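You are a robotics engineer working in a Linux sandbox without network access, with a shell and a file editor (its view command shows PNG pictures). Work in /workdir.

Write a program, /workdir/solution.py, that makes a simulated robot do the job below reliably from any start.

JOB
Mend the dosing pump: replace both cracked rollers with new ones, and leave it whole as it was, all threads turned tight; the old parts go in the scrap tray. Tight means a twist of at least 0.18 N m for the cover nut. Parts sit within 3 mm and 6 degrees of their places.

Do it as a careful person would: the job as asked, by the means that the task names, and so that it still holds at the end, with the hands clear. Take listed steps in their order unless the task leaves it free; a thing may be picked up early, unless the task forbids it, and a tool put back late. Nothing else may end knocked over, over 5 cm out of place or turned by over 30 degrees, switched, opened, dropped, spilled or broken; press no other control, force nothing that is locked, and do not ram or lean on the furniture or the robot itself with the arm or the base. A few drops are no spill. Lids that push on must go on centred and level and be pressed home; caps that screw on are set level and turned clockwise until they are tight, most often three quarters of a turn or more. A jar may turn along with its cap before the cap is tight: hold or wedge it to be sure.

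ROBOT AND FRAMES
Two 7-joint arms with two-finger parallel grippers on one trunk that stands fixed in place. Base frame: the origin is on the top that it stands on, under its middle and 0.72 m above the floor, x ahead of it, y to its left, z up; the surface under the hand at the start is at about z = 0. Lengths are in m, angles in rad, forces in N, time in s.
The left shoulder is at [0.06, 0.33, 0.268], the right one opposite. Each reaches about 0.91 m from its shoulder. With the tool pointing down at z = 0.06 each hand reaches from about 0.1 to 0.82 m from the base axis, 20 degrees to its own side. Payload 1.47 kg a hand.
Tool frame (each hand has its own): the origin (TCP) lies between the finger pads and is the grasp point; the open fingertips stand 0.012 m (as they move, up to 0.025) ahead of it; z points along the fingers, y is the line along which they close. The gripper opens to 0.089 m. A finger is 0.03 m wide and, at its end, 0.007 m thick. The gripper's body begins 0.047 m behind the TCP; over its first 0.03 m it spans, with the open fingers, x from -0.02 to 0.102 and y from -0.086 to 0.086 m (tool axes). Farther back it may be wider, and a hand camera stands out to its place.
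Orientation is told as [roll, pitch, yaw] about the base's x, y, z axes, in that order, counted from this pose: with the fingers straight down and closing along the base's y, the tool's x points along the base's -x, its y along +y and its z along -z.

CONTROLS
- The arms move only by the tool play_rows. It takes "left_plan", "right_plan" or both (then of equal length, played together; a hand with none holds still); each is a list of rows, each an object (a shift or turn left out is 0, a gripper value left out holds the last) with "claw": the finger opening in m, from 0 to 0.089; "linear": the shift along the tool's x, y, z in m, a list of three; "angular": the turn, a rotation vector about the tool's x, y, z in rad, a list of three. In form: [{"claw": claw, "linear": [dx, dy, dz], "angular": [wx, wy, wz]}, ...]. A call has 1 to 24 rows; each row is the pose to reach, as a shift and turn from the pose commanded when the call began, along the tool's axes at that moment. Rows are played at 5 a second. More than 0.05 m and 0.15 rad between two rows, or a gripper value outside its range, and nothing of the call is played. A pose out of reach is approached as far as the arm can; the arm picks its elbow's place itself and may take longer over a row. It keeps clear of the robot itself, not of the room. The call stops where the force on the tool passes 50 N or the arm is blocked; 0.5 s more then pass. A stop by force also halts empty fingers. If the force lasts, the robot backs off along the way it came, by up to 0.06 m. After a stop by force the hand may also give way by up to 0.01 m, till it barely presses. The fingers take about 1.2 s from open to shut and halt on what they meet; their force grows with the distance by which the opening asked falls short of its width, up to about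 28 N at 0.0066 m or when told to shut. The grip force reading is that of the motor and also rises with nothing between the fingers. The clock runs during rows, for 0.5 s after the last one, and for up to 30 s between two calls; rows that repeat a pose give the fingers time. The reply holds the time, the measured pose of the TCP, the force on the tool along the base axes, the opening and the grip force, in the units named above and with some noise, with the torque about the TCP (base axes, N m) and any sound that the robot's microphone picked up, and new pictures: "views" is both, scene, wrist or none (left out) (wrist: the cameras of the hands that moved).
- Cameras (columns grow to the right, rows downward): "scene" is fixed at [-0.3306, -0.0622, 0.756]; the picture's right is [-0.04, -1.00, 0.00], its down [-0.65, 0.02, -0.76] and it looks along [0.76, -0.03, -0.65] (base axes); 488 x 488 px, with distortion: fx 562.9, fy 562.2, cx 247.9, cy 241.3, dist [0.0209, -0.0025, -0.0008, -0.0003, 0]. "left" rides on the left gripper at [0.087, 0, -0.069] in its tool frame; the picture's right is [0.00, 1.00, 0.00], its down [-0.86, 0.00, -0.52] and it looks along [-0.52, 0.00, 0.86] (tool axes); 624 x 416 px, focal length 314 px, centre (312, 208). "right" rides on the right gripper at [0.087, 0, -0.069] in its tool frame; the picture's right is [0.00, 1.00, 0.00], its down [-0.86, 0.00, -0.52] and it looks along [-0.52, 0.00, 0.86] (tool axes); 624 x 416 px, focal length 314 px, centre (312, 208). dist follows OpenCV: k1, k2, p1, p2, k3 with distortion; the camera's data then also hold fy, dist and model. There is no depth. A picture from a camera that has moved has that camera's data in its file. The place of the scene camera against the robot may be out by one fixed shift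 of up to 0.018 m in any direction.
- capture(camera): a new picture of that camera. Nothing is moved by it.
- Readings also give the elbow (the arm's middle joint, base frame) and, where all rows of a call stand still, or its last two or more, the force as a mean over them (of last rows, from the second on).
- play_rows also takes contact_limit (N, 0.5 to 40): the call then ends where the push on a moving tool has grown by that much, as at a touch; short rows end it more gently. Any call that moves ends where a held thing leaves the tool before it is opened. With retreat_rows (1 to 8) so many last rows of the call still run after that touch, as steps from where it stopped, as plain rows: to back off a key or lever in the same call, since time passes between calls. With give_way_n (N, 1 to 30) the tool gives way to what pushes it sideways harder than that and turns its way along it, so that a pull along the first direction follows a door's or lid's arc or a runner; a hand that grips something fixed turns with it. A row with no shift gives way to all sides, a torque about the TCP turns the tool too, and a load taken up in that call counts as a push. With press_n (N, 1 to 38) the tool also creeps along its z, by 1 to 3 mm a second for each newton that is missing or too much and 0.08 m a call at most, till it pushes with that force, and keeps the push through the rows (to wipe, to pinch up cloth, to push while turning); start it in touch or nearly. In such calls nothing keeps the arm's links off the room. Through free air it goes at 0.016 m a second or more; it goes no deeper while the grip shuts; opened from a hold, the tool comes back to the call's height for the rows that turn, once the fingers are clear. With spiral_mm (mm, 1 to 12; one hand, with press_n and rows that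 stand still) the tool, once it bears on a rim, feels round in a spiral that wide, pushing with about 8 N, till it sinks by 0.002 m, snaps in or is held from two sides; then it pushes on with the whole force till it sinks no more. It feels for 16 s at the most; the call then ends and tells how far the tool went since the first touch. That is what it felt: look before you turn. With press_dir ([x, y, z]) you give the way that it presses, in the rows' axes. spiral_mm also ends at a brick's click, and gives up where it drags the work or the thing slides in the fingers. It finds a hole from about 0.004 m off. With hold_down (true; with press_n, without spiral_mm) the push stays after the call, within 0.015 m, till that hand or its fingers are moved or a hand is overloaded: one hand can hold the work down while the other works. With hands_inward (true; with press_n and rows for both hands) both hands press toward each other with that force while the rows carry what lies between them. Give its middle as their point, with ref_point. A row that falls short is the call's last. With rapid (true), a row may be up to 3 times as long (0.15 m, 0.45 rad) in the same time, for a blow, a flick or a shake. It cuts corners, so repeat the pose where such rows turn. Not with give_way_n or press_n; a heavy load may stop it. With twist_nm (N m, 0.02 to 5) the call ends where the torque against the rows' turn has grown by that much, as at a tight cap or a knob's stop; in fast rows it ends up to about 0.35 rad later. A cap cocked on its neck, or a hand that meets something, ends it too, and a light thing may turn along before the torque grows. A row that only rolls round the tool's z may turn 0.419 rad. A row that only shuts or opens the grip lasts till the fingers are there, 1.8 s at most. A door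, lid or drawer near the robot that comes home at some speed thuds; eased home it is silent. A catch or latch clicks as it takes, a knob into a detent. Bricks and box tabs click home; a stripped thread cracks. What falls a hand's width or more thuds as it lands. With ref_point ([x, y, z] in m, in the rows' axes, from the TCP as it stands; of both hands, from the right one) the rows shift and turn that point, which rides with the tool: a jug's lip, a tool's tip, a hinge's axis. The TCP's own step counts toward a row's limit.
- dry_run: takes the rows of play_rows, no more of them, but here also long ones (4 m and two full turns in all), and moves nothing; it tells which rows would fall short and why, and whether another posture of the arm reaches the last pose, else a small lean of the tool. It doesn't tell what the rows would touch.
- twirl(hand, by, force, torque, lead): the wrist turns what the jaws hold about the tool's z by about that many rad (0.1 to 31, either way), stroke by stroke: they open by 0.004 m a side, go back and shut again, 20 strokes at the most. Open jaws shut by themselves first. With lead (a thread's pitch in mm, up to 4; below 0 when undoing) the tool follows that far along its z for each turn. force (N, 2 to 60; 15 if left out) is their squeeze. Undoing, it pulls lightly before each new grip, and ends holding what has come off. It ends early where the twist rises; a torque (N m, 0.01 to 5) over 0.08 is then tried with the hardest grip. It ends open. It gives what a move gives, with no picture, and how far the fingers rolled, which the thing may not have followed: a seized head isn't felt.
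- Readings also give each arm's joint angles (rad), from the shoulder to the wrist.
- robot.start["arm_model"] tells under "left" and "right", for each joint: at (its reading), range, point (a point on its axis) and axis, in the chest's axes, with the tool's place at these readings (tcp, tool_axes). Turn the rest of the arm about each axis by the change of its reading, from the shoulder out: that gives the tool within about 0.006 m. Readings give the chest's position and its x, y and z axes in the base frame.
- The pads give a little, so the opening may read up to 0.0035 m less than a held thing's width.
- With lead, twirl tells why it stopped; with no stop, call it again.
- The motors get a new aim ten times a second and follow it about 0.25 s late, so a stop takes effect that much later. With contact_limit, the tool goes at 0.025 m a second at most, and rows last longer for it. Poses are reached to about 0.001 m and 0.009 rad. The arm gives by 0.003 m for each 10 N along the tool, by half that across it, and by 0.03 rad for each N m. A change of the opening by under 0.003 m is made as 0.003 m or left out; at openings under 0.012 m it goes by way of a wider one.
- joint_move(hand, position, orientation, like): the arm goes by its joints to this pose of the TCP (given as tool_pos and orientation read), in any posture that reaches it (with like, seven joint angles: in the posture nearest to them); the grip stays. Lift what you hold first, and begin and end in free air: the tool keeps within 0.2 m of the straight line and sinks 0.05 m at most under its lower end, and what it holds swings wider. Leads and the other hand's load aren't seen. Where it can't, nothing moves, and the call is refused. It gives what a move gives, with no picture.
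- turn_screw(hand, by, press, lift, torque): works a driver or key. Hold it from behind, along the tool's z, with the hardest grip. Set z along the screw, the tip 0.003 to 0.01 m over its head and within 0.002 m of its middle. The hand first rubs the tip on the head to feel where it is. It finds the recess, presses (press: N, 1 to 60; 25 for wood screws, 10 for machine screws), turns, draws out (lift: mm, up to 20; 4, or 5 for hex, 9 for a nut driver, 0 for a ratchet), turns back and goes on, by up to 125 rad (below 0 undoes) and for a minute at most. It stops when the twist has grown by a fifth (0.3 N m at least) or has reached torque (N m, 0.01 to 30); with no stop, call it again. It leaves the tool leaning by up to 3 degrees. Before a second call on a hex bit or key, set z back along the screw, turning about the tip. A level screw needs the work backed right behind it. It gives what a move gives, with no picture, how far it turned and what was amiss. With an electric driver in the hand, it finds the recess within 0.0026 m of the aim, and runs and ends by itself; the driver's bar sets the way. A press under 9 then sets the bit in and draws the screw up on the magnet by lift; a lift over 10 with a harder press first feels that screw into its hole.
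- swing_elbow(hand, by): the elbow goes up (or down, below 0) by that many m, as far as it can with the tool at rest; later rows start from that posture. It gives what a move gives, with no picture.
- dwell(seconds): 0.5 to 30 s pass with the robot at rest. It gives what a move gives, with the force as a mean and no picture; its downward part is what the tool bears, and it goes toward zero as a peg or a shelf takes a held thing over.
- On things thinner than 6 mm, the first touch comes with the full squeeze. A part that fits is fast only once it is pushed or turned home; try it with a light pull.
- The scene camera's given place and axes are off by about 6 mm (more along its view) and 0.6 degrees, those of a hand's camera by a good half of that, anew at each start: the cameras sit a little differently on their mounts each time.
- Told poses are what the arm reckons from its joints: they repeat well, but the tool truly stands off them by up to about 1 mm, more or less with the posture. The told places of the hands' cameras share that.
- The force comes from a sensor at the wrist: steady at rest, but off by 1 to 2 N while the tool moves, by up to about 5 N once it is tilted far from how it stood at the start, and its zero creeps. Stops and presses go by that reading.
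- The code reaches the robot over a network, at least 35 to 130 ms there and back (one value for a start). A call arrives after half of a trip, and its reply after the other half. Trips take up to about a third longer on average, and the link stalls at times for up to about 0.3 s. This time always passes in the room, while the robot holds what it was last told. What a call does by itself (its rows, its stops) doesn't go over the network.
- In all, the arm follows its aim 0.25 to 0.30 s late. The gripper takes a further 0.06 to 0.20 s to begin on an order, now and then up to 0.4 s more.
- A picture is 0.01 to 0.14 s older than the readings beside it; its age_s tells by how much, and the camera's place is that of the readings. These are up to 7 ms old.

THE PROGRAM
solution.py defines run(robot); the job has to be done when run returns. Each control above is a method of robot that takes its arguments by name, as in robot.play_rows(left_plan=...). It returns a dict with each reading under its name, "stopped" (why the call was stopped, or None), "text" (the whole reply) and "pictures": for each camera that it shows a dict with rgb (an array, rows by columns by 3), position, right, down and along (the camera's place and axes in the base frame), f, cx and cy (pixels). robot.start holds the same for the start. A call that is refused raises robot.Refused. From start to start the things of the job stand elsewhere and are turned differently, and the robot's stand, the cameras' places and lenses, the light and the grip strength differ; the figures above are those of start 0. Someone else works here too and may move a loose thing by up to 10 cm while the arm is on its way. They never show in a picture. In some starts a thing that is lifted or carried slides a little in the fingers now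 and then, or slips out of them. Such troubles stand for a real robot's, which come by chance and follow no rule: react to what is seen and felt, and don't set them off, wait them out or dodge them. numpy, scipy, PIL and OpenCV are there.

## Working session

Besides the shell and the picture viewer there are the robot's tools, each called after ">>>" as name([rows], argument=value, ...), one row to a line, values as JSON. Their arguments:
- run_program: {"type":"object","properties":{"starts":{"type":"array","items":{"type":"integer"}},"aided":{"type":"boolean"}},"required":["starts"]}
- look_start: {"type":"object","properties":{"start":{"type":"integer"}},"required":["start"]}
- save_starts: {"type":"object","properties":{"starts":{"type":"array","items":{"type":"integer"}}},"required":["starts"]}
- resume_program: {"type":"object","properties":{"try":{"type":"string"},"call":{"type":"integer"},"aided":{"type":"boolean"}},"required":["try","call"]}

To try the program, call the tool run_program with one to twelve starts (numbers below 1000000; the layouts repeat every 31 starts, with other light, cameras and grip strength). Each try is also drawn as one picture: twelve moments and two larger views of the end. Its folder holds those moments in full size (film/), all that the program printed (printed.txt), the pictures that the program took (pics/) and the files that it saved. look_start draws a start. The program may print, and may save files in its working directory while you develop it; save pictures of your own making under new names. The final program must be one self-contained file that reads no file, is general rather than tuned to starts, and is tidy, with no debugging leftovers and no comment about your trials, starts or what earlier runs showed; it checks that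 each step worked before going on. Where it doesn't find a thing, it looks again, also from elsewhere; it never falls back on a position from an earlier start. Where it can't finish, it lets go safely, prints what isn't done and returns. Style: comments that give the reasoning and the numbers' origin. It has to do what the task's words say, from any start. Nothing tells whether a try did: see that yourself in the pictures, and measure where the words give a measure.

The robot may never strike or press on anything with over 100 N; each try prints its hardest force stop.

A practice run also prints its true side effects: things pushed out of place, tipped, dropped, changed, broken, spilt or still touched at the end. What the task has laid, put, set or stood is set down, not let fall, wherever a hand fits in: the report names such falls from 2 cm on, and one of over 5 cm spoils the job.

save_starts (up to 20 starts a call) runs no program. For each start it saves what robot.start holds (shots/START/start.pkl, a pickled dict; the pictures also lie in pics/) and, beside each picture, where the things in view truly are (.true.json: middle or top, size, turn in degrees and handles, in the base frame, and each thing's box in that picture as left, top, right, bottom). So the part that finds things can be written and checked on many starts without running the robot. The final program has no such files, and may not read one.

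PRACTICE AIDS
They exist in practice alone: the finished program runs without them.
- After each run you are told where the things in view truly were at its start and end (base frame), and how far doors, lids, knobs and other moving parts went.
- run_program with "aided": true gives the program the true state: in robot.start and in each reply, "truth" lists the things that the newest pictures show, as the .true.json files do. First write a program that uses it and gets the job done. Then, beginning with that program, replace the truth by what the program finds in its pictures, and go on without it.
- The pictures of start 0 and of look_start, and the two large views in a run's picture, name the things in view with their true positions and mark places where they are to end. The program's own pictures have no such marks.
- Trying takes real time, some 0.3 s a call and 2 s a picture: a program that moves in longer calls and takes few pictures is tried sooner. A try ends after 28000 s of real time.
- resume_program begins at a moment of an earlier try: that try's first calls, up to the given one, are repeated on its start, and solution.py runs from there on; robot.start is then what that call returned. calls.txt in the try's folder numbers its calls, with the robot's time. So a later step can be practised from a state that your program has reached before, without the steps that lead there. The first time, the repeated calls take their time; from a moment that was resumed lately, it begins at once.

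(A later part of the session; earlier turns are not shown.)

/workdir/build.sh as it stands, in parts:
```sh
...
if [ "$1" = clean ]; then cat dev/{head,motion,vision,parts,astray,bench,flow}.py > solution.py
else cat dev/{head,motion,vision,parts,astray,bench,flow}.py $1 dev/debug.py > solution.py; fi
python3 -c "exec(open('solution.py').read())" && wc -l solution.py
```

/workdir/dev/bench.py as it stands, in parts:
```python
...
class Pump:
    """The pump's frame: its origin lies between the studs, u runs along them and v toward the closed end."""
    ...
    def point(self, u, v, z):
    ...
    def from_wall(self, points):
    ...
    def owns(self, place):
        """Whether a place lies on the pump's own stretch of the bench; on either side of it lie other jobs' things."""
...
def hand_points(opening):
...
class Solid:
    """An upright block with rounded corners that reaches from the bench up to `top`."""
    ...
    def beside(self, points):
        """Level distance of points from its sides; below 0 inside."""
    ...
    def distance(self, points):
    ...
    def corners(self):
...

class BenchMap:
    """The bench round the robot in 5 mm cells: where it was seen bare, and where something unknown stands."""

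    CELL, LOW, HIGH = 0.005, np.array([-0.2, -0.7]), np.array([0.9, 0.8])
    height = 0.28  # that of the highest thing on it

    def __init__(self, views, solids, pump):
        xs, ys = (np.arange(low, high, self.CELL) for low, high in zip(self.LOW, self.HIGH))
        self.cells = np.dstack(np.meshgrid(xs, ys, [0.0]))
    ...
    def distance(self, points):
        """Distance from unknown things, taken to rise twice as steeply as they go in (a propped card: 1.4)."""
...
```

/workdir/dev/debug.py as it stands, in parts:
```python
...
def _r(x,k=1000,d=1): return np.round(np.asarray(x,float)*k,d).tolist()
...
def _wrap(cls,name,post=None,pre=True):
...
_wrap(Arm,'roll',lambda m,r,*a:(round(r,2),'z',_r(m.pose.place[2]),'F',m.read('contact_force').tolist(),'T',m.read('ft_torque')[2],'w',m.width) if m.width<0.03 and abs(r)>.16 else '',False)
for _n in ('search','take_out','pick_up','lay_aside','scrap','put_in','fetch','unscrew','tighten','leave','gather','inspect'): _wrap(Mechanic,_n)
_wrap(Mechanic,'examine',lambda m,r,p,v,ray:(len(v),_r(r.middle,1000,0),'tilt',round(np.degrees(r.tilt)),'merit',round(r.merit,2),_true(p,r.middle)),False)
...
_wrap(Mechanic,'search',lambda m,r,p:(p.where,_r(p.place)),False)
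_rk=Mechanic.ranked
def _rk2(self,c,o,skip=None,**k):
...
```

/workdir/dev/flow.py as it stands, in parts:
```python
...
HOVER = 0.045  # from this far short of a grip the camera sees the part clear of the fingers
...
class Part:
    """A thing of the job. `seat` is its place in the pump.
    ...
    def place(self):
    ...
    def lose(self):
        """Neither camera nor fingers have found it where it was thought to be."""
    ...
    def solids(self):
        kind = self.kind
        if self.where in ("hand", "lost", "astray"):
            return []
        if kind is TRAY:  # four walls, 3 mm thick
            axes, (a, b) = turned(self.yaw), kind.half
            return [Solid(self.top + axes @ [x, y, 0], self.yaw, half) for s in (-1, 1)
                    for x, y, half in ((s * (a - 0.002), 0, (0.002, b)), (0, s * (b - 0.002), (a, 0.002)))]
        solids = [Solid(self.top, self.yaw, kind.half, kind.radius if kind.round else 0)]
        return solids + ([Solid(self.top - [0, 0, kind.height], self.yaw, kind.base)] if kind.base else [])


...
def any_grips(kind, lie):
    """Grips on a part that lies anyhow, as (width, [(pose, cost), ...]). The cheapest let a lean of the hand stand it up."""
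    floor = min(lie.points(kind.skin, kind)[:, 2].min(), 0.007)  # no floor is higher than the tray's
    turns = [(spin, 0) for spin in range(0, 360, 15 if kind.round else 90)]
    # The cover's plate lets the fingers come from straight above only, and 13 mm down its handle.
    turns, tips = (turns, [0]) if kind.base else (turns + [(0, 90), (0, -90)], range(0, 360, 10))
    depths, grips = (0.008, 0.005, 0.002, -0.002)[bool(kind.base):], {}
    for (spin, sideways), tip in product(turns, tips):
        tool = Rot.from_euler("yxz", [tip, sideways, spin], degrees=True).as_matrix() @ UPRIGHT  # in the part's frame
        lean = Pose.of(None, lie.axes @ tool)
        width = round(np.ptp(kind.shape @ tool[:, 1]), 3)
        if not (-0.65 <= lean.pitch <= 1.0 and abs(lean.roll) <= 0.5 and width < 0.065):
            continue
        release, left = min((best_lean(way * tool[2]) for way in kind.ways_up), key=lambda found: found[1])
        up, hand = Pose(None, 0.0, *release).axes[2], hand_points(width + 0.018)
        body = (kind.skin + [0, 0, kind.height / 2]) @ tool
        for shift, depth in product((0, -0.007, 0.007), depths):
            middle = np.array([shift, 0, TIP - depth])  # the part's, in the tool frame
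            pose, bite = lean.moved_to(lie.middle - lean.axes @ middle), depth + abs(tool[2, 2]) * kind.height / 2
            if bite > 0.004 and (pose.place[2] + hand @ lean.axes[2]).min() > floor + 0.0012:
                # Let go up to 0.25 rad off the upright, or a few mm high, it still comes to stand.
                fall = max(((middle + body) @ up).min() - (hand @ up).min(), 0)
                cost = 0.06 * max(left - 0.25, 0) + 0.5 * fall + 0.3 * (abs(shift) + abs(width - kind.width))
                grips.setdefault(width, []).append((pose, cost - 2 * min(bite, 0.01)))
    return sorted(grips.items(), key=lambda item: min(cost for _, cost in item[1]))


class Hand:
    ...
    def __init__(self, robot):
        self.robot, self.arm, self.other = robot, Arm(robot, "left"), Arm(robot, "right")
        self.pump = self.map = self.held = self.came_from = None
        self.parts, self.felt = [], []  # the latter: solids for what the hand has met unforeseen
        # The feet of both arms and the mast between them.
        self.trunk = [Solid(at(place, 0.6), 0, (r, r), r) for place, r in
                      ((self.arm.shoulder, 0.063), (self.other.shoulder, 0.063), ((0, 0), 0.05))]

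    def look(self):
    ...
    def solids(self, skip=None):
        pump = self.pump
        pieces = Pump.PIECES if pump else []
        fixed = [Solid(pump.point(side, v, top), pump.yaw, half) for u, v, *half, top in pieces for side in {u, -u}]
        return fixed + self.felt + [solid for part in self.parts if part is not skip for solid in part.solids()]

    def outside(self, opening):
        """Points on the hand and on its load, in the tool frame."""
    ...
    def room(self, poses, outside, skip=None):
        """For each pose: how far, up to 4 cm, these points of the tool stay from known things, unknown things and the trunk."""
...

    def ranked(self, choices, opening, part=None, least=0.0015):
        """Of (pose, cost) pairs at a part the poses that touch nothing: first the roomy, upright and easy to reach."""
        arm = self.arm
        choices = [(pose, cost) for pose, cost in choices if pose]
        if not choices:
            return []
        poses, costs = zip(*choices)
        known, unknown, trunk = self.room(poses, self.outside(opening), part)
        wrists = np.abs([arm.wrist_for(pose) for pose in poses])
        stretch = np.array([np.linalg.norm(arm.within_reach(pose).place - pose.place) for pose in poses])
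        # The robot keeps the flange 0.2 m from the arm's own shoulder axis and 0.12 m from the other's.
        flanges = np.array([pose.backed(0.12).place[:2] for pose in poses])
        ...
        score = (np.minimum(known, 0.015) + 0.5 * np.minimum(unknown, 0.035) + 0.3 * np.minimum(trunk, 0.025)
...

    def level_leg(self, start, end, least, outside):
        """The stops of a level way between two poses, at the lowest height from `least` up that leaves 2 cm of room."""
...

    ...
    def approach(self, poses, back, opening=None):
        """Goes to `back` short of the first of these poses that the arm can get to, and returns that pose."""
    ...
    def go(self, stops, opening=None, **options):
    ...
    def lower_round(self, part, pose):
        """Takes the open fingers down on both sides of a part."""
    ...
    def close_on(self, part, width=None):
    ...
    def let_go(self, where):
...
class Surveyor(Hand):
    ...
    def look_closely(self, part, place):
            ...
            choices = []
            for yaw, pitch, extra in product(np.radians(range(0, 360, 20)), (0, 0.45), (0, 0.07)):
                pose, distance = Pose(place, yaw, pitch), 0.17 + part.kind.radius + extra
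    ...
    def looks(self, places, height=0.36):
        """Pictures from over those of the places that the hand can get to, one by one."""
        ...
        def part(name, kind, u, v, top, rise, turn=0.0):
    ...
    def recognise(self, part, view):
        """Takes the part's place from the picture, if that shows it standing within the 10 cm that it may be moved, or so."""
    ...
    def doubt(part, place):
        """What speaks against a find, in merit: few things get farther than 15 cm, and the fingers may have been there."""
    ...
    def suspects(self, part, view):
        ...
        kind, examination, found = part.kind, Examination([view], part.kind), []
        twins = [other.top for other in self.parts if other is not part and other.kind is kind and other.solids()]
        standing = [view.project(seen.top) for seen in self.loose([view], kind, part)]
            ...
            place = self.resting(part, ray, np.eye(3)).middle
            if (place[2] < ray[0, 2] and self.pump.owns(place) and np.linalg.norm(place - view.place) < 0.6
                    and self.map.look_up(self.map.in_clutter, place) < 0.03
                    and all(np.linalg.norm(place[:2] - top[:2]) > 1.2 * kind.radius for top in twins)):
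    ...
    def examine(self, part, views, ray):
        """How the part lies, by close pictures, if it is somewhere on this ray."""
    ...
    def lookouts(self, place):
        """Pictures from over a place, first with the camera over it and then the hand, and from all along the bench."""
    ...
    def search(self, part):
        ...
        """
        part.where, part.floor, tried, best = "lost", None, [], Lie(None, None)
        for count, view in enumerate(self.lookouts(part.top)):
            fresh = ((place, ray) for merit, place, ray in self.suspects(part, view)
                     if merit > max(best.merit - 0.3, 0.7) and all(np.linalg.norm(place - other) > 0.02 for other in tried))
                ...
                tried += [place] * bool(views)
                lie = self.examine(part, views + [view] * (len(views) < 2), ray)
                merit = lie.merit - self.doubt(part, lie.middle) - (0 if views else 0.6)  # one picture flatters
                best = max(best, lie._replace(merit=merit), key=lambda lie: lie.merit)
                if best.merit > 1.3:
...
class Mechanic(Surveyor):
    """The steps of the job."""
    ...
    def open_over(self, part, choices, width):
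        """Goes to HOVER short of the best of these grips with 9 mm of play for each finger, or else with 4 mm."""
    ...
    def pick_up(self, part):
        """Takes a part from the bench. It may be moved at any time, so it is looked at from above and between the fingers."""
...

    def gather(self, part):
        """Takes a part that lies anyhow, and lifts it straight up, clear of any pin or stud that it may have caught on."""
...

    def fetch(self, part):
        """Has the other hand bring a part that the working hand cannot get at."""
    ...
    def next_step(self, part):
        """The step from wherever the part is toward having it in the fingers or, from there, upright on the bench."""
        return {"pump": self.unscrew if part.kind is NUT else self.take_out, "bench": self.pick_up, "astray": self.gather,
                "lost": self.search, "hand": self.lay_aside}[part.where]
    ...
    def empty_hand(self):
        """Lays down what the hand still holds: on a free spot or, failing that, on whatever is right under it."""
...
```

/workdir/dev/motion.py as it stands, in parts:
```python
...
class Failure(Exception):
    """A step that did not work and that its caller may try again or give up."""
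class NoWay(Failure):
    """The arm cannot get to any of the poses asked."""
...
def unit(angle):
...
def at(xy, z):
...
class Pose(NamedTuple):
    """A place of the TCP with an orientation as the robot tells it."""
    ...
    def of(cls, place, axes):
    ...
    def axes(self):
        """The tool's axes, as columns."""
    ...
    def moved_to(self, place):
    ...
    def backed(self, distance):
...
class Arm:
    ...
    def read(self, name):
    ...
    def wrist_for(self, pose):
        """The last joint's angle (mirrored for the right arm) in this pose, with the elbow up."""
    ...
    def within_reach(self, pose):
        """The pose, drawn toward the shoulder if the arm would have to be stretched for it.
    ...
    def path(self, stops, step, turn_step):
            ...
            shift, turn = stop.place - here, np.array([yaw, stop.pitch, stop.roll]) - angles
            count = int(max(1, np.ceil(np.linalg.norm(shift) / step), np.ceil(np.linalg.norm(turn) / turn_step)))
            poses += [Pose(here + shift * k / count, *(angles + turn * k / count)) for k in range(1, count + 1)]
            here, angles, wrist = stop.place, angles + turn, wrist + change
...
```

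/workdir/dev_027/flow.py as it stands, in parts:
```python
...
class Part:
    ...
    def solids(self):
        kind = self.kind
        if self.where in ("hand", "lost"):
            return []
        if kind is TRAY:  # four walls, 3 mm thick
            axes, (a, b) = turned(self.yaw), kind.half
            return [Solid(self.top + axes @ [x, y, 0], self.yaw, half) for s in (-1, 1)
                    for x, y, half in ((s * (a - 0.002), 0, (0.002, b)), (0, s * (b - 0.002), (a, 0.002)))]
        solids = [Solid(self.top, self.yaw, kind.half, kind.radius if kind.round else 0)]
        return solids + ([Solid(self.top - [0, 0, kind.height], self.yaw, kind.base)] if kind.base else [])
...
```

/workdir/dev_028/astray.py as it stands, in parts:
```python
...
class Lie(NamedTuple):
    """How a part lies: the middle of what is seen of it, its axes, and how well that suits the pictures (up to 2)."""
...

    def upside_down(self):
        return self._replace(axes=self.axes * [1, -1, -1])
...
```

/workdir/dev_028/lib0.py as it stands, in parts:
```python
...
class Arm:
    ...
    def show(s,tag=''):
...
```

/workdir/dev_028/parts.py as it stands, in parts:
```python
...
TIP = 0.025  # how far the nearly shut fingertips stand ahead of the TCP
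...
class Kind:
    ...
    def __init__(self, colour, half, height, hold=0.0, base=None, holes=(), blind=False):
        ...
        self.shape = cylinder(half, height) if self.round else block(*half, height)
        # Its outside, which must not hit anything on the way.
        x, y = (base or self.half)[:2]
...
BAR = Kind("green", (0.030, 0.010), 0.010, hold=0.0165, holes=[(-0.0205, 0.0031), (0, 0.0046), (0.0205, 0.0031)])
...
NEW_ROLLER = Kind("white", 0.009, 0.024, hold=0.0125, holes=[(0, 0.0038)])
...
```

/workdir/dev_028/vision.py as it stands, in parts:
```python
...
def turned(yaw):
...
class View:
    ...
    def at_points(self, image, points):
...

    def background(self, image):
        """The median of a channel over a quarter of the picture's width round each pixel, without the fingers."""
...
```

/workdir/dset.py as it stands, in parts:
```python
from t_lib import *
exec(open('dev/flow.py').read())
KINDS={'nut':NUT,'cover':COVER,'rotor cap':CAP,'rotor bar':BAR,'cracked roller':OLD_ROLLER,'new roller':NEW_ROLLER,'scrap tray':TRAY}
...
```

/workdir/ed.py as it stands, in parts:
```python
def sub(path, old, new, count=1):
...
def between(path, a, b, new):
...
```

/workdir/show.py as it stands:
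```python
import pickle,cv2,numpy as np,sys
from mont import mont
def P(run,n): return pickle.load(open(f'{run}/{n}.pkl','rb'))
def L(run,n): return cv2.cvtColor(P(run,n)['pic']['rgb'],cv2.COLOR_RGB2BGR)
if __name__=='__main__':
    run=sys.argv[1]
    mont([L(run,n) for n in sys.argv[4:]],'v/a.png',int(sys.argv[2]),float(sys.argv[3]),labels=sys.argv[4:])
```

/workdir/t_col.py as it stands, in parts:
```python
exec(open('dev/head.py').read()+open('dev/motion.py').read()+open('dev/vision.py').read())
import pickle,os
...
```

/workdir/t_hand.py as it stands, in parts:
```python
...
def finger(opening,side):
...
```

View /workdir/v/a.png

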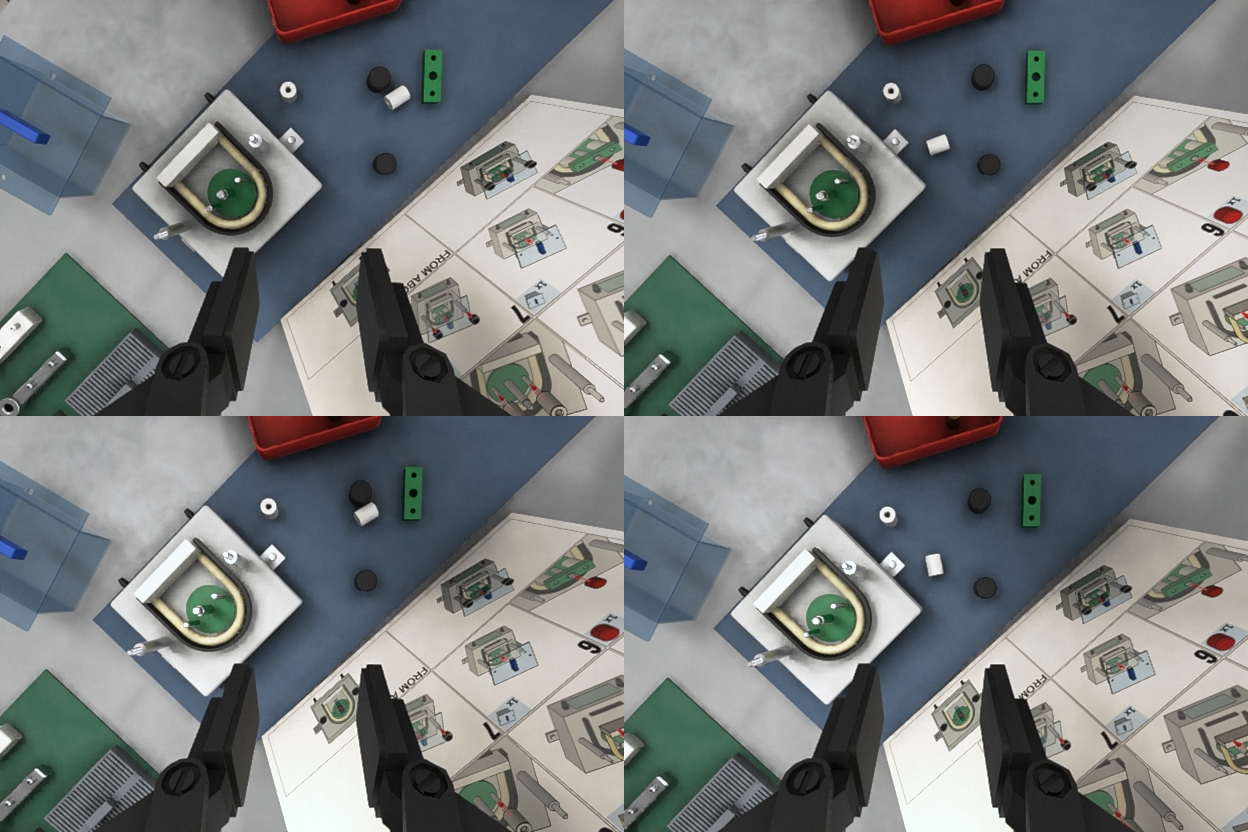

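```bash
cd /workdir && nproc && cat > t27.py <<'E'
from t_lib import *
pump=Pump((0.162,-0.15),-np.pi/2); S=np.array([.06,-.33]); top=np.array([0.076,-0.254,0.027])
solids=[Solid(pump.point(side, v, t), pump.yaw, half, 0.004 if t==0.051 else 0) for u, v, *half, t in Pump.PIECES for side in {u, -u}]+[Solid(at(S,0.012),0,(.063,.063),.063)]
solids=[s for s in solids if s.beside(top)<0.12]
def margin(W,F):
    d=(np.hypot(np.linalg.norm(W[:,:2]-S,axis=1),np.maximum(0.052-W[:,2],0))-np.where(F,0.070,0.06)).min()
    if d<-0.002: return d,d,d
    low=W[W[:,2]<0.13]; k=min(s.distance(low).min() for s in solids)
    return min(k,d),k,d
mode=sys.argv[1]; R=[]
if mode=='wide':
  for w in (0.06,0.085):
    H=hand_points(w); F=H[:,2]>-0.04
    for yaw in np.radians(range(0,360,10)):
      for pitch in np.arange(-0.6,1.01,0.1):
        for roll in (0,-0.15,0.15,-0.3,0.3):
          ax=Pose(None,yaw,pitch,roll).axes; W0=H@ax.T
          for side in (1,-1):
            for shift in (0,-0.007,0.007,-0.011,0.011):
              for depth in (0.008,0.013,0.018):
                tip=top-[0,0,depth]-shift*ax[:,0]+side*ax[:,1]*(w/2-0.012); W=W0+tip-TIP*ax[:,2]
                if W[:,2].min()<0.004: continue
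                m,k,d=margin(W,F)
                if m>0: R.append((m,'w%.0f side %d y%d p%.1f r%.2f sh%.0f d%.0f known %.1f capsule %.1f'%(w*1000,side,np.degrees(yaw),pitch,roll,shift*1000,depth*1000,k*1000,d*1000)))
else:
    H=hand_points(0); F=H[:,2]>-0.04
    for az in range(0,360,10):
      way=at(unit(np.radians(az)),0); across=at(unit(np.radians(az+90)),0)
      if min(s.beside(top+way*d) for s in solids if s.height<0.06 for d in (0.01,0.02,0.03))<0.009: continue
      for q in range(4):
        for pitch in np.arange(-0.6,1.01,0.15):
          for roll in (0,-0.15,0.15,-0.3,0.3,-.45,.45):
            ax=Pose(None,np.radians(az+90*q),pitch,roll).axes; W0=H@ax.T
            for z in (0.006,0.014):
              W1=W0-[0,0,W0[:,2].min()-z]; low=W1[W1[:,2]<0.027]
              for sh in ((0,) if q%2==0 else (0,-0.008,0.008)):
                off=-way*((low@way).max()+0.012)+across*(sh-(low@across).mean())
                ms=[]
                for d in (0,0.015,0.03):
                    ms.append(margin(W1+at(top,0)+off+way*d,F))
                    if ms[-1][0]<0: break
                m=min(ms)
                if m[0]>0: R.append((m[0],'az%d q%d p%.2f r%.2f sh%.0f z%.0f known %.1f capsule %.1f'%(az,q,pitch,roll,sh*1000,z*1000,m[1]*1000,m[2]*1000)))
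R.sort(reverse=True); print(mode,len(R))
for r in R[:14]: print(r[1])
print([r[1] for r in R if 'r0.00' in r[1]][:6])
E
(time python3 t27.py wide) > o1.txt 2>&1 & (time python3 t27.py shove) > o2.txt 2>&1; wait; cat o1.txt o2.txt
```

```text
2
wide 29
w60 side -1 y230 p-0.3 r0.00 sh-11 d13 known 2.9 capsule 3.4
w85 side 1 y239 p-0.3 r0.30 sh-11 d8 known 2.7 capsule 2.7
w60 side -1 y230 p-0.3 r0.00 sh-11 d8 known 4.7 capsule 2.5
w85 side -1 y239 p-0.1 r0.15 sh-11 d8 known 4.2 capsule 2.4
w85 side -1 y230 p-0.4 r-0.15 sh-11 d8 known 1.9 capsule 3.2
w60 side -1 y230 p-0.4 r0.00 sh-11 d8 known 1.7 capsule 3.6
w85 side 1 y230 p-0.4 r0.30 sh0 d8 known 7.3 capsule 1.6
w85 side -1 y230 p-0.3 r-0.15 sh-11 d8 known 6.1 capsule 1.6
w60 side 1 y239 p-0.4 r0.15 sh-7 d8 known 1.6 capsule 6.7
w85 side 1 y239 p-0.4 r0.15 sh0 d8 known 1.4 capsule 2.5
w60 side -1 y230 p-0.2 r0.15 sh-11 d8 known 3.0 capsule 1.2
w60 side -1 y239 p-0.2 r0.15 sh-11 d8 known 1.2 capsule 1.6
w85 side 1 y239 p-0.4 r0.15 sh0 d13 known 0.8 capsule 2.5
w85 side 1 y239 p-0.3 r0.15 sh-11 d8 known 2.2 capsule 0.7
['w60 side -1 y230 p-0.3 r0.00 sh-11 d13 known 2.9 capsule 3.4', 'w60 side -1 y230 p-0.3 r0.00 sh-11 d8 known 4.7 capsule 2.5', 'w60 side -1 y230 p-0.4 r0.00 sh-11 d8 known 1.7 capsule 3.6', 'w85 side -1 y230 p-0.2 r0.00 sh-11 d13 known 4.0 capsule 0.6', 'w60 side -1 y230 p-0.4 r0.00 sh-7 d13 known 0.6 capsule 1.4', 'w85 side 1 y239 p-0.4 r0.00 sh0 d8 known 0.4 capsule 0.8']

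real	0m16.366s
user	0m15.589s
sys	0m0.125s
shove 1
az340 q3 p-0.30 r0.45 sh8 z14 known 2.4 capsule 0.2
[]

real	0m6.110s
user	0m5.577s
sys	0m0.104s
```

```bash
cd /workdir && cat > t28.py <<'E'
exec(open('t27.py').read().split("mode=sys")[0])
for w in map(float,sys.argv[1:]):
    R=[]
    H=hand_points(w); F=H[:,2]>-0.04
    for yaw in np.radians(range(200,275,5)):
      for pitch in np.arange(-0.6,0.11,0.05):
          ax=Pose(None,yaw,pitch,0).axes; W0=H@ax.T
          for side in (-1,):
            for shift in (-0.007,-0.011,-0.013):
              for depth in (0.005,0.008,0.013):
                tip=top-[0,0,depth]-shift*ax[:,0]+side*ax[:,1]*(w/2-0.012); W=W0+tip-TIP*ax[:,2]
                if W[:,2].min()<0.004: continue
                m,k,d=margin(W,F)
                if m>0: R.append((m,'y%.0f p%.2f sh%.0f d%.0f k%.1f c%.1f'%(np.degrees(yaw),pitch,shift*1000,depth*1000,k*1000,d*1000)))
    R.sort(reverse=True); print(w,len(R),sum(r[0]>0.0015 for r in R)); print('; '.join(r[1] for r in R[:12]))
E
python3 t28.py 0.024 0.04 0.05 0.06 0.07 0.085; grep -h "survey ->" runs/*_start{21,83,114,207,238}/log.txt 2>/dev/null | cut -c1-330;  grep -h "measure_pump ->" runs/*_start{21,83,114,207,238}/log.txt 2>/dev/null | cut -c1-100
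```

```text
0.024 4 0
y235 p-0.35 sh-7 d8 k1.8 c0.0; y235 p-0.35 sh-7 d5 k1.8 c0.0; y235 p-0.35 sh-7 d13 k0.2 c0.0; y240 p-0.45 sh-7 d5 k0.0 c1.8
0.04 21 3
y235 p-0.35 sh-11 d5 k2.2 c4.0; y235 p-0.30 sh-13 d5 k1.8 c2.0; y235 p-0.30 sh-13 d8 k1.5 c2.0; y235 p-0.40 sh-7 d8 k1.7 c1.3; y235 p-0.40 sh-11 d5 k1.2 c4.2; y235 p-0.35 sh-11 d8 k0.8 c4.9; y235 p-0.35 sh-13 d5 k0.7 c6.0; y230 p-0.35 sh-7 d13 k1.8 c0.7; y235 p-0.35 sh-7 d8 k0.6 c1.0; y235 p-0.35 sh-7 d13 k0.6 c2.1; y230 p-0.35 sh-11 d5 k0.6 c2.3; y230 p-0.40 sh-7 d13 k0.5 c1.4
0.05 20 8
y230 p-0.35 sh-11 d5 k2.7 c2.3; y230 p-0.30 sh-11 d8 k2.5 c2.0; y230 p-0.40 sh-11 d5 k1.9 c2.6; y235 p-0.30 sh-11 d5 k1.8 c1.9; y235 p-0.30 sh-13 d5 k1.8 c3.7; y230 p-0.30 sh-11 d5 k2.9 c1.8; y230 p-0.30 sh-13 d5 k1.7 c3.7; y230 p-0.30 sh-13 d8 k1.5 c3.7; y230 p-0.35 sh-13 d5 k1.5 c4.2; y230 p-0.40 sh-7 d13 k1.8 c1.4; y230 p-0.30 sh-11 d13 k1.3 c2.0; y230 p-0.35 sh-11 d8 k1.0 c3.1
0.06 52 25
y230 p-0.30 sh-13 d5 k4.7 c3.7; y230 p-0.30 sh-13 d8 k3.6 c4.5; y230 p-0.35 sh-13 d5 k3.4 c4.2; y225 p-0.35 sh-13 d13 k3.4 c4.2; y225 p-0.35 sh-13 d8 k3.5 c3.2; y230 p-0.35 sh-11 d8 k3.1 c3.1; y225 p-0.30 sh-13 d13 k3.5 c3.0; y230 p-0.30 sh-11 d13 k2.9 c3.4; y230 p-0.30 sh-11 d8 k4.7 c2.5; y230 p-0.40 sh-11 d5 k2.4 c2.6; y230 p-0.30 sh-13 d13 k2.4 c5.3; y225 p-0.35 sh-13 d5 k4.3 c2.4
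0.07 62 25
y225 p-0.35 sh-13 d13 k3.4 c4.2; y230 p-0.25 sh-13 d8 k5.0 c3.3; y225 p-0.35 sh-13 d8 k4.8 c3.2; y225 p-0.40 sh-13 d8 k3.2 c3.7; y230 p-0.25 sh-13 d5 k5.8 c3.0; y225 p-0.30 sh-13 d13 k4.8 c3.0; y230 p-0.30 sh-13 d5 k3.0 c3.7; y235 p-0.25 sh-13 d5 k3.0 c3.3; y225 p-0.40 sh-13 d5 k3.8 c2.8; y230 p-0.40 sh-11 d5 k2.4 c2.6; y225 p-0.35 sh-13 d5 k5.7 c2.4; y225 p-0.35 sh-11 d13 k4.1 c2.3
0.085 65 31
y225 p-0.35 sh-13 d13 k3.3 c4.2; y235 p-0.20 sh-13 d8 k4.2 c3.3; y235 p-0.20 sh-13 d5 k4.8 c3.3; y225 p-0.35 sh-13 d8 k4.8 c3.2; y225 p-0.40 sh-13 d8 k3.2 c3.7; y235 p-0.25 sh-11 d5 k4.6 c3.1; y230 p-0.25 sh-13 d5 k5.6 c3.0; y225 p-0.30 sh-13 d13 k4.8 c3.0; y235 p-0.25 sh-13 d5 k3.0 c5.1; y235 p-0.20 sh-13 d13 k3.0 c3.3; y230 p-0.25 sh-13 d8 k2.9 c3.3; y225 p-0.40 sh-13 d5 k3.8 c2.8
[20 31s]   survey -> [([143.0, 183.0, 33.0], 'err [0.9, -0.9, 0.0] tilt 0 dyaw -0'), ([189.0, 69.0, 27.0], 'err [-0.7, -1.2, 0.0] tilt 0 dyaw -54'), ([75.0, -254.0, 27.0], 'err [-1.3, -0.3, -0.0] tilt 0 dyaw 13')]
[20 32s]   survey -> [([140.0, 185.0, 33.0], 'err [-1.9, 1.1, -0.0] tilt 0 dyaw -0'), ([189.0, 70.0, 27.0], 'err [-1.1, -0.4, 0.0] tilt 0 dyaw -54'), ([75.0, -254.0, 27.0], 'err [-0.7, -0.4, 0.0] tilt 0 dyaw 13')]
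[21 33s]   survey -> [([140.0, 186.0, 33.0], 'err [-1.6, 1.5, 0.0] tilt 0 dyaw -0'), ([189.0, 70.0, 27.0], 'err [-1.3, 0.0, 0.0] tilt 0 dyaw -54'), ([75.0, -252.0, 27.0], 'err [-0.7, 1.7, 0.0] tilt 0 dyaw 13')]
[21 35s]   survey -> [([139.0, 186.0, 33.0], 'err [-3.4, 2.0, 0.0] tilt 0 dyaw -0'), ([188.0, 70.0, 27.0], 'err [-2.3, 0.4, 0.0] tilt 0 dyaw -54'), ([75.0, -254.0, 27.0], 'err [-1.3, 0.1, 0.0] tilt 0 dyaw 13')]
[13 21s]   measure_pump -> ([161.4, -150.5], -1.576, 'err', [([-0.6, -0.5], (-0.006))], 'mount', [0.
[13 21s]   measure_pump -> ([161.8, -150.5], -1.571, 'err', [([-0.2, -0.5], (0.0))], 'mount', [0.001
[14 23s]   measure_pump -> ([161.6, -149.4], -1.572, 'err', [([-0.4, 0.6], (-0.001))], 'mount', [-0.
[14 24s]   measure_pump -> ([161.6, -149.5], -1.57, 'err', [([-0.4, 0.5], (0.001))], 'mount', [0.002
```

```bash
cd /workdir && cp -r dev dev_031 && cat > p1.py <<'E'
from ed import *
M,B,F,A='dev/motion.py','dev/bench.py','dev/flow.py','dev/astray.py'
sub(M,'''            count = int(max(1, np.ceil(np.linalg.norm(shift) / step), np.ceil(np.linalg.norm(turn) / turn_step)))
''','''            angle = np.hypot(abs(turn[0]) + abs(turn[2]), turn[1])  # at a large pitch, yaw and roll add up
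            count = int(max(1, np.ceil(np.linalg.norm(shift) / step), np.ceil(angle / turn_step)))
''')
sub(B,'''class BenchMap:''','''class Foot(Solid):
    """The foot of an arm. Round its column the robot keeps a capsule free, whose size dry runs show."""

    RADIUS, FLANGE = 0.063, 0.012

    def __init__(self, place):
        super().__init__(at(place, 0.6), 0, (self.RADIUS,) * 2, self.RADIUS)
        self.flange = Solid(at(place, self.FLANGE), 0, self.half, self.RADIUS)

    def distance(self, points):
        return np.hypot(self.beside(points) + self.RADIUS, np.maximum(0.052 - points[..., 2], 0)) - 0.070


class BenchMap:''')
sub(F,'''        # The feet of both arms and the mast between them.
        self.trunk = [Solid(at(place, 0.6), 0, (r, r), r) for place, r in
                      ((self.arm.shoulder, 0.063), (self.other.shoulder, 0.063), ((0, 0), 0.05))]
''','''        self.feet = [Foot(self.arm.shoulder), Foot(self.other.shoulder)]
        self.trunk = self.feet + [Solid((0, 0, 0.6), 0, (0.05, 0.05), 0.05)]  # the latter is the mast between them
''')
sub(F,'''        return fixed + self.felt + [solid for part in self.parts if part is not skip for solid in part.solids()]
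''','''        fixed += [foot.flange for foot in self.feet]
        return fixed + self.felt + [solid for part in self.parts if part is not skip for solid in part.solids()]
''')
sub(F,'''        if self.where in ("hand", "lost", "astray"):
            return []
''','''        if self.where in ("hand", "lost"):
            return []
        if self.where == "astray":
            points = self.lie.points(kind.skin, kind)
            centre, size, angle = cv2.minAreaRect((points[:, :2] * 1000).astype(np.float32))
            return [Solid(at(np.array(centre) / 1000, points[:, 2].max()), np.radians(angle), np.array(size) / 2000)]
''')
between(F,'    def ranked(self','    def level_leg','''    def ease(self, poses):
        """For each pose: whether the arm may get there (a dry run has the last word), and how easily."""
        arm = self.arm
        wrists = np.abs([arm.wrist_for(pose) for pose in poses])
        stretch = np.array([np.linalg.norm(arm.within_reach(pose).place - pose.place) for pose in poses])
        # The robot keeps the flange 0.2 m from the arm's own shoulder axis and 0.12 m from the other's.
        flanges = np.array([pose.backed(0.12).place[:2] for pose in poses])
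        own, foreign = (np.linalg.norm(flanges - shoulder, axis=1) for shoulder in (arm.shoulder, self.other.shoulder))
        # Wrist and camera stand out 0.11 m from the fingers' line.
        wall = self.pump.from_wall(np.array([[pose.place, pose.backed(0.25).place] for pose in poses])).min(1)
        leans = np.array([np.hypot(pose.pitch, pose.roll) for pose in poses])
        return ((wall > 0.11) & (stretch < 0.012) & (own > 0.16) & (foreign > 0.1),
                0.4 * np.minimum(own, 0.23) + 0.4 * np.minimum(foreign, 0.14) - stretch - 0.02 * leans
                - 0.0005 * wrists - 0.03 * np.maximum(wrists - 2.4, 0))

    def map_slack(self, part):
        """The map errs on the safe side by 2 cm, and by more where a part is seen to lie in what it takes for a thing."""
        return 0.02 - (min(self.map.distance(at(part.place, 0)), 0) if part and part is not self.held else 0)

    def ranked(self, choices, opening, part=None, least=0.0015):
        """Of (pose, cost) pairs at a part the poses that touch nothing: first the roomy, upright and easy to reach."""
        choices = [(pose, cost) for pose, cost in choices if pose]
        if not choices:
            return []
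        poses, costs = zip(*choices)
        (known, unknown, trunk), (possible, score) = self.room(poses, self.outside(opening), part), self.ease(poses)
        score += (np.minimum(known, 0.015) + 0.5 * np.minimum(unknown, 0.035) + 0.3 * np.minimum(trunk, 0.02)
                  + np.minimum(trunk, 0.003))
        possible &= (known > least) & (unknown > -self.map_slack(part)) & (trunk > -0.012)
        return [poses[k] for k in np.argsort(np.array(costs) - score) if possible[k]]

    def margins(self, part, poses, width, opening):
        """For grips on a part that lies anyhow: the least of the room round the hand, the play and the pads' overlap."""
        kind, lie, hand = part.kind, part.lie, hand_points(opening)
        spine = lie.middle + np.linspace(-1, 1, 13)[:, None] * (lie.axes @ kind.spine)
        local = np.array([(spine - pose.place) @ pose.axes for pose in poses])
        overlap = np.minimum(TIP - local[..., 2], 0.015 - np.abs(local[..., 0])).max(1)
        play = (opening - width) / 2 - np.abs(local[..., 1].mean(1))
        over_floor = np.array([pose.place[2] + (hand @ pose.axes[2]).min() for pose in poses]) - lie.floor(kind)
        known, unknown, trunk = self.room(poses, hand, part)
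        # Toward floor and trunk less will do: the one is known best, and from the other the robot keeps away itself.
        least = np.min([overlap, play, known, unknown + self.map_slack(part), over_floor + 0.001, trunk + 0.001], axis=0)
        return np.where(self.ease(poses)[0], least, -1)

    def tight_grips(self, part, poses, width, opening):
        """Grips with 2 mm of margin or more, the roomiest first, made from these by small changes that gain room.

        In a wide opening the part lies next to one finger, which sweeps it to the middle as the jaws shut.
        """
        lie, dice = part.lie, np.random.default_rng(0)

        def changed(pose, size):
            spin, tip, *shift = size * dice.normal(0, [0.2 * part.kind.round, 0.2, 0.005, 0.003, 0.005])
            turn = (Rot.from_rotvec(spin * lie.axes[:, 2]) * Rot.from_rotvec(tip * pose.axes[:, 1])).as_matrix()
            return Pose.of(lie.middle + turn @ (pose.place - lie.middle + pose.axes @ shift), turn @ pose.axes)

        aside = (opening - width) / 2 - 0.003
        poses = [poses[k] for k in dice.integers(len(poses), size=800)]
        poses = [changed(pose.moved_to(pose.place + dice.choice([-aside, aside]) * pose.axes[:, 1]), 0.5) for pose in poses]
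        poses = [poses[k] for k in np.argsort(-self.margins(part, poses, width, opening))[:30]]
        for size in np.geomspace(0.8, 0.1, 14):
            broods = [[pose] + [changed(pose, size) for _ in range(7)] for pose in poses]
            margins = self.margins(part, sum(broods, []), width, opening).reshape(len(broods), -1)
            poses, margins = [brood[k] for brood, k in zip(broods, margins.argmax(1))], margins.max(1)
        return [poses[k] for k in np.argsort(-margins) if margins[k] > 0.002]

''')
sub(F,'''    floor = min(lie.points(kind.skin, kind)[:, 2].min(), 0.007)  # no floor is higher than the tray's
''','''    floor = lie.floor(kind)
''')
sub(A,'''    def upside_down(self):''','''    def floor(self, kind):
        """The height of the part's lowest point or, if it lies on something, of the highest floor: the tray's."""
        return min(self.points(kind.skin, kind)[:, 2].min(), 0.007)

    def upside_down(self):''')
sub('dev/parts.py','''        # Its outside, which''','''        self.spine = np.array([0, 0, height / 2] if self.round else [half[0] / 2, 0, 0])  # where the pads hold it, each way
        # Its outside, which''')
sub(F,'''product(np.radians(range(0, 360, 20)), (0, 0.45), (0, 0.07)):''','''product(np.radians(range(0, 360, 20)), (0, 0.45, 0.9), (0, 0.07)):''')
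sub(F,'''twins = [other.top for other in''','''twins = [other.place for other in''')
sub(F,'''            if (place[2] < ray[0, 2] and self.pump.owns(place) and np.linalg.norm(place - view.place) < 0.6
''','''            if (place[2] < ray[0, 2] and np.linalg.norm(place - view.place) < 0.6
                    and (self.pump.owns(place) or np.linalg.norm(place[:2] - part.top[:2]) < 0.06)
''')
sub(F,'''        part.where, part.floor, tried, best = "lost", None, [], Lie(None, None)
        for count, view in enumerate(self.lookouts(part.top)):
''','''        part.where, part.floor, tried, far_views, best = "lost", None, [], [], Lie(None, None)
        for count, view in enumerate(self.lookouts(part.top)):
            far_views.append(view)
''')
sub(F,'''                lie = self.examine(part, views + [view] * (len(views) < 2), ray)
                merit = lie.merit - self.doubt(part, lie.middle) - (0 if views else 0.6)  # one picture flatters
''','''                if len(views) < 2:
                    views += [far for far in far_views if far.in_sight(place)][-3:] or [view]
                lie = self.examine(part, views, ray)
                merit = lie.merit - self.doubt(part, lie.middle) - 0.6 * (len(views) < 2)  # one picture flatters
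''')
sub('dev/vision.py','''    def background(self, image):''','''    def in_sight(self, point):
        """Whether a point lies in the picture and not behind a finger."""
        return self.at_points(self.open, point)[0] > 0.5

    def background(self, image):''')
between(F,'    def gather(self, part):','    def fetch(self, part):','''    def lift_out(self, part, pose, width, way):
        """Grips a part from HOVER short of this pose, and moves it that way."""
        self.lower_round(part, pose)
        self.close_on(part, width)
        if self.go([pose.moved_to(pose.place + way)], step=0.005, contact_limit=15):
            self.go([pose], step=0.005, contact_limit=5)
            self.let_go("lost")
            raise Failure("the %s is stuck" % part.name)

    def gather(self, part):
        """Takes a part that lies anyhow, and lifts it straight up, clear of any pin or stud that it may have caught on."""
        for width, choices in any_grips(part.kind, part.lie):
            with suppress(NoWay):
                return self.lift_out(part, self.open_over(part, choices, width), width, [0, 0, part.rise])
        raise NoWay("no grip on the %s has room" % part.name)

    def make_room(self, part):
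        """Lays the nearest loose part elsewhere, if it stands within the room that a finger needs."""
        outline = np.vstack([solid.corners() for solid in part.solids()])
        gaps = {other: min(solid.beside(outline).min() for solid in other.solids())
                for other in self.parts if other is not part and other is not self.tray and other.where == "bench"}
        if min(gaps.values(), default=1) > 0.03:
            raise NoWay("nothing loose is in the way of the " + part.name)
        other = min(gaps, key=gaps.get)
        self.pick_up(other)
        self.empty_hand()

    def prise_out(self, part):
        """Takes a part from a tight corner, and backs out of that the way that the hand came."""
        kind = part.kind
        if part.where == "bench":
            if not all(self.recognise(part, view) for view in self.looks([part.top + [0.09, 0, 0]], 0.3)):
                return part.lose()
            part.lie, part.where = Lie(part.top - [0, 0, kind.height / 2], turned(part.yaw)), "astray"
        for (width, choices), play in product(any_grips(kind, part.lie), (0.008, 0.045)):
            opening = min(width + play, 0.089)
            with suppress(NoWay):
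                pose = self.approach(self.tight_grips(part, [pose for pose, _ in choices], width, opening), HOVER, opening)
                return self.lift_out(part, pose, width, -HOVER * pose.axes[:, 2])
        raise NoWay("no grip on the %s has room" % part.name)

    def seize(self, part):
        """Takes a part that is neither in its seat nor lost, by the gentlest means that gets at it."""
        for means in (self.pick_up if part.where == "bench" else self.gather, self.make_room, self.prise_out):
            with suppress(NoWay):
                return means(part)
        raise NoWay("the fingers cannot get at the " + part.name)

''')
sub(F,'''"bench": self.pick_up, "astray": self.gather,''','''"bench": self.seize, "astray": self.seize,''')
sub('dev/debug.py',"'gather','inspect')","'gather','make_room','prise_out')")
sub('dev/debug.py',"_rk=Mechanic.ranked","_wrap(Mechanic,'tight_grips',lambda m,r,p,ps,w,o:(w,o,len(r),_r(m.margins(p,r[:5],w,o)) if r else ''),False)\n_rk=Mechanic.ranked")
E
python3 p1.py && cat t23.py && ./build.sh dev/lim.py
```

```text
from dset import *
import time,types
def fake(d):
    m=Mechanic.__new__(Mechanic); m.pump=Pump(*d['pump']); m.held=None
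    m.trunk=[Solid(at(p,0.6),0,(r,r),r) for p,r in (((.06,.33),.063),((.06,-.33),.063),((0,0),.05))]
    m.map=BenchMap.__new__(BenchMap); m.map.__dict__.update(d['map']); m.parts=[]
    for name,top,yaw,where,seat,me in d['parts']:
        p=Part(name,KINDS[name],top,yaw,where,seat); m.parts.append(p); p.seat_yaw=m.pump.yaw+(np.pi/2 if name=='cover' else 0)
        if me: part=p; p.where='lost'; p.top=at(d['hand'],p.kind.tall)
    return m,part
if __name__=='__main__':
  ims=[];lab=[]
  for d in samples():
    if (sys.argv[1]!='all' and d['name'] not in sys.argv[1].split(',')) or len(d['views'])<3: continue
    m,part=fake(d)
    kind=d['kind']; wide=d['views'][-4] if len(d['views'])>=4 else d['views'][0]; close=d['views'][-3:] if len(d['views'])>=4 else d['views'][1:]
    c=d['c']+([0,0,0.029] if kind is COVER else 0); t=time.time()
    S=m.suspects(part,wide); dist=[np.linalg.norm(r-c,axis=1).min() for l,r in S]
    hit=[k for k,x in enumerate(dist) if x<(0.012 if kind.round else 0.03)]
    s='%s %s t%d n %d rank %s'%(d['id'],d['name'][-7:],d['truth']['tilt'],len(S),hit[:1])+' %s false %s %.0fs'%([round(float(S[k][0].merit),2) for k in hit[:1]],[round(float(l.merit),2) for k,(l,r) in enumerate(S) if k not in hit][:2],time.time()-t)
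    ray=S[hit[0]][1] if hit else wide.on_plane(wide.project(c),np.arange(0.17,0.004,-0.001)[:,None]); t=time.time()
    lie=m.examine(part,close,ray); tilt=np.degrees(np.arccos(lie.axes[2,2])); E=Examination(close,kind); tt=d['truth']['tilt']
    if kind not in (NUT,CAP): tt=min(tt,180-tt)
    print(s,'| fit',np.round((lie.middle-c)*1000,1),'tilt %.0f merit %.2f %.0fs'%(tilt,lie.merit,time.time()-t),'hol %.1f %.1f'%(E.hollow(lie),E.hollow(lie.upside_down())) if kind in (NUT,CAP) else '','BAD' if np.linalg.norm(lie.middle-c)>.003 or abs(tilt-tt)>8 else '')
2140 solution.py
```

```bash
cd /workdir && cat dset.py | head -20; cat > t29.py <<'E'
from dset import *
import time
class FA(Arm):
    def __init__(s,side): s.side=side; s.sign=1 if side=='left' else -1; s.shoulder=np.array([.06,.33*s.sign])
class NoMap:
    height=0
    def distance(s,p): return np.ones(p.shape[:-1])
def fake(pump,side='left'):
    m=Mechanic.__new__(Mechanic); m.pump=pump; m.held=None; m.arm=FA(side); m.other=FA('right' if side=='left' else 'left')
    m.feet=[Foot(m.arm.shoulder),Foot(m.other.shoulder)]; m.trunk=m.feet+[Solid((0,0,.6),0,(.05,.05),.05)]; m.map=NoMap(); m.parts=[]; m.felt=[]
    return m
def test(m,part):
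    for (width,choices),play in product(any_grips(part.kind,part.lie),(0.008,0.045)):
        t=time.time(); o=min(width+play,.089); R=m.tight_grips(part,[p for p,_ in choices],width,o)
        print(width,o,len(R),'%.0fs'%(time.time()-t))
        for p,g in list(zip(R,m.margins(part,R,width,o) if R else []))[:4]: print('   m%.1f y%.0f p%.2f r%.2f'%(g*1000,np.degrees(p.yaw)%360,p.pitch,p.roll),np.round((part.lie.middle-p.place)@p.axes*1000,1))
if __name__=='__main__':
  m=fake(Pump((0.162,-0.15),-np.pi/2))
  part=Part('new roller',NEW_ROLLER,(0.076,-0.254,0.027),0,'astray'); part.lie=Lie(part.top-[0,0,.012],turned(0.3)); m.parts=[part]
  test(m,part)
  m=fake(Pump((0.26,-0.15),-np.pi/2)); m.parts=[part,Part('new roller',NEW_ROLLER,m.pump.point(-.0205,.01,.077),0,'pump')]
  part.lie=Lie(m.pump.point(.008,-.025,.063),np.eye(3)); test(m,part)
  m=fake(Pump((0.26,-0.15),-np.pi/2)); part=Part('bar',BAR,(0.105,-0.272,0.01),0,'astray'); m.parts=[part]
  part.lie=Lie(part.top-[0,0,.005],turned(float(sys.argv[1]))); test(m,part)
E
python3 t29.py 0.7; grep -A3 "rotor bar" runs/031_start228/printed.txt | head
```

```text
from t_lib import *
exec(open('dev/flow.py').read())
KINDS={'nut':NUT,'cover':COVER,'rotor cap':CAP,'rotor bar':BAR,'cracked roller':OLD_ROLLER,'new roller':NEW_ROLLER,'scrap tray':TRAY}
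def samples(pat='02[56]'):
    out=[]
    for f in sorted(glob.glob('runs/%s_start*/data.pkl'%pat)):
        for k,d in enumerate(pickle.load(open(f,'rb'))):
            vs=[]
            for dd in d['views']:
                v=View.__new__(View); v.__dict__.update(dd); v.soft,v.light=blurred(v.rgb,0.7),v.rgb.mean(2); vs.append(v)
            d['views']=vs; d['id']=f.split('start')[1].split('/')[0]+'.%d'%k; d['kind']=KINDS[d['name']]
            if d['truth']: d['c']=np.array(d['truth']['centre']); out.append(d)
    return out
def gam(im,g=.7): return np.clip((im/255.)**g*255,0,255).astype(np.uint8)
if __name__=='__main__':
    S=samples(); print(len(S))
    ims=[];lab=[]
    for d in S:
        if d['name'] in sys.argv[1].split(',') and len(d['views'])==4:
            for v in d['views'][:3]:
0.018 0.026 0 25s
0.018 0.063 0 21s
0.018 0.026 18 14s
   m2.6 y353 p-0.11 r-0.00 [ 9.1 -1.4 34.1]
   m2.6 y188 p-0.12 r0.00 [-9.1  1.3 34.1]
   m2.6 y9 p0.06 r-0.00 [ 9.5 -1.  34.3]
   m2.6 y6 p0.06 r-0.00 [ 5.6 -1.2 34.2]
0.018 0.063 30 14s
   m6.2 y164 p0.36 r0.00 [ -7.9 -16.3  30.1]
   m6.1 y164 p0.33 r0.00 [ -6.7 -16.2  29.3]
   m6.0 y163 p0.41 r0.00 [ -8.3 -16.1  29.6]
   m5.9 y165 p0.12 r0.00 [ -4.5 -16.4  29.6]
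0.02 0.028 0 18s
0.02 0.065 0 17s
0.06 0.068 0 23s
0.06 0.089 0 24s
Trying again: the rotor bar slipped out of the fingers
Trying again: the right arm has no way there
Trying again: the right arm has no way there
Trying again: the right arm has no way there
--
Not done: fit rotor bar, fit rotor cap, fit cover, fit nut, fit nut
calls 396 dry 162 robot 587 s wall 409 s/workdir/t29.py:13: UserWarning: Gimbal lock detected. Setting third angle to zero since it is not possible to uniquely determine all angles.
  for (width,choices),play in product(any_grips(part.kind,part.lie),(0.008,0.045)):
```

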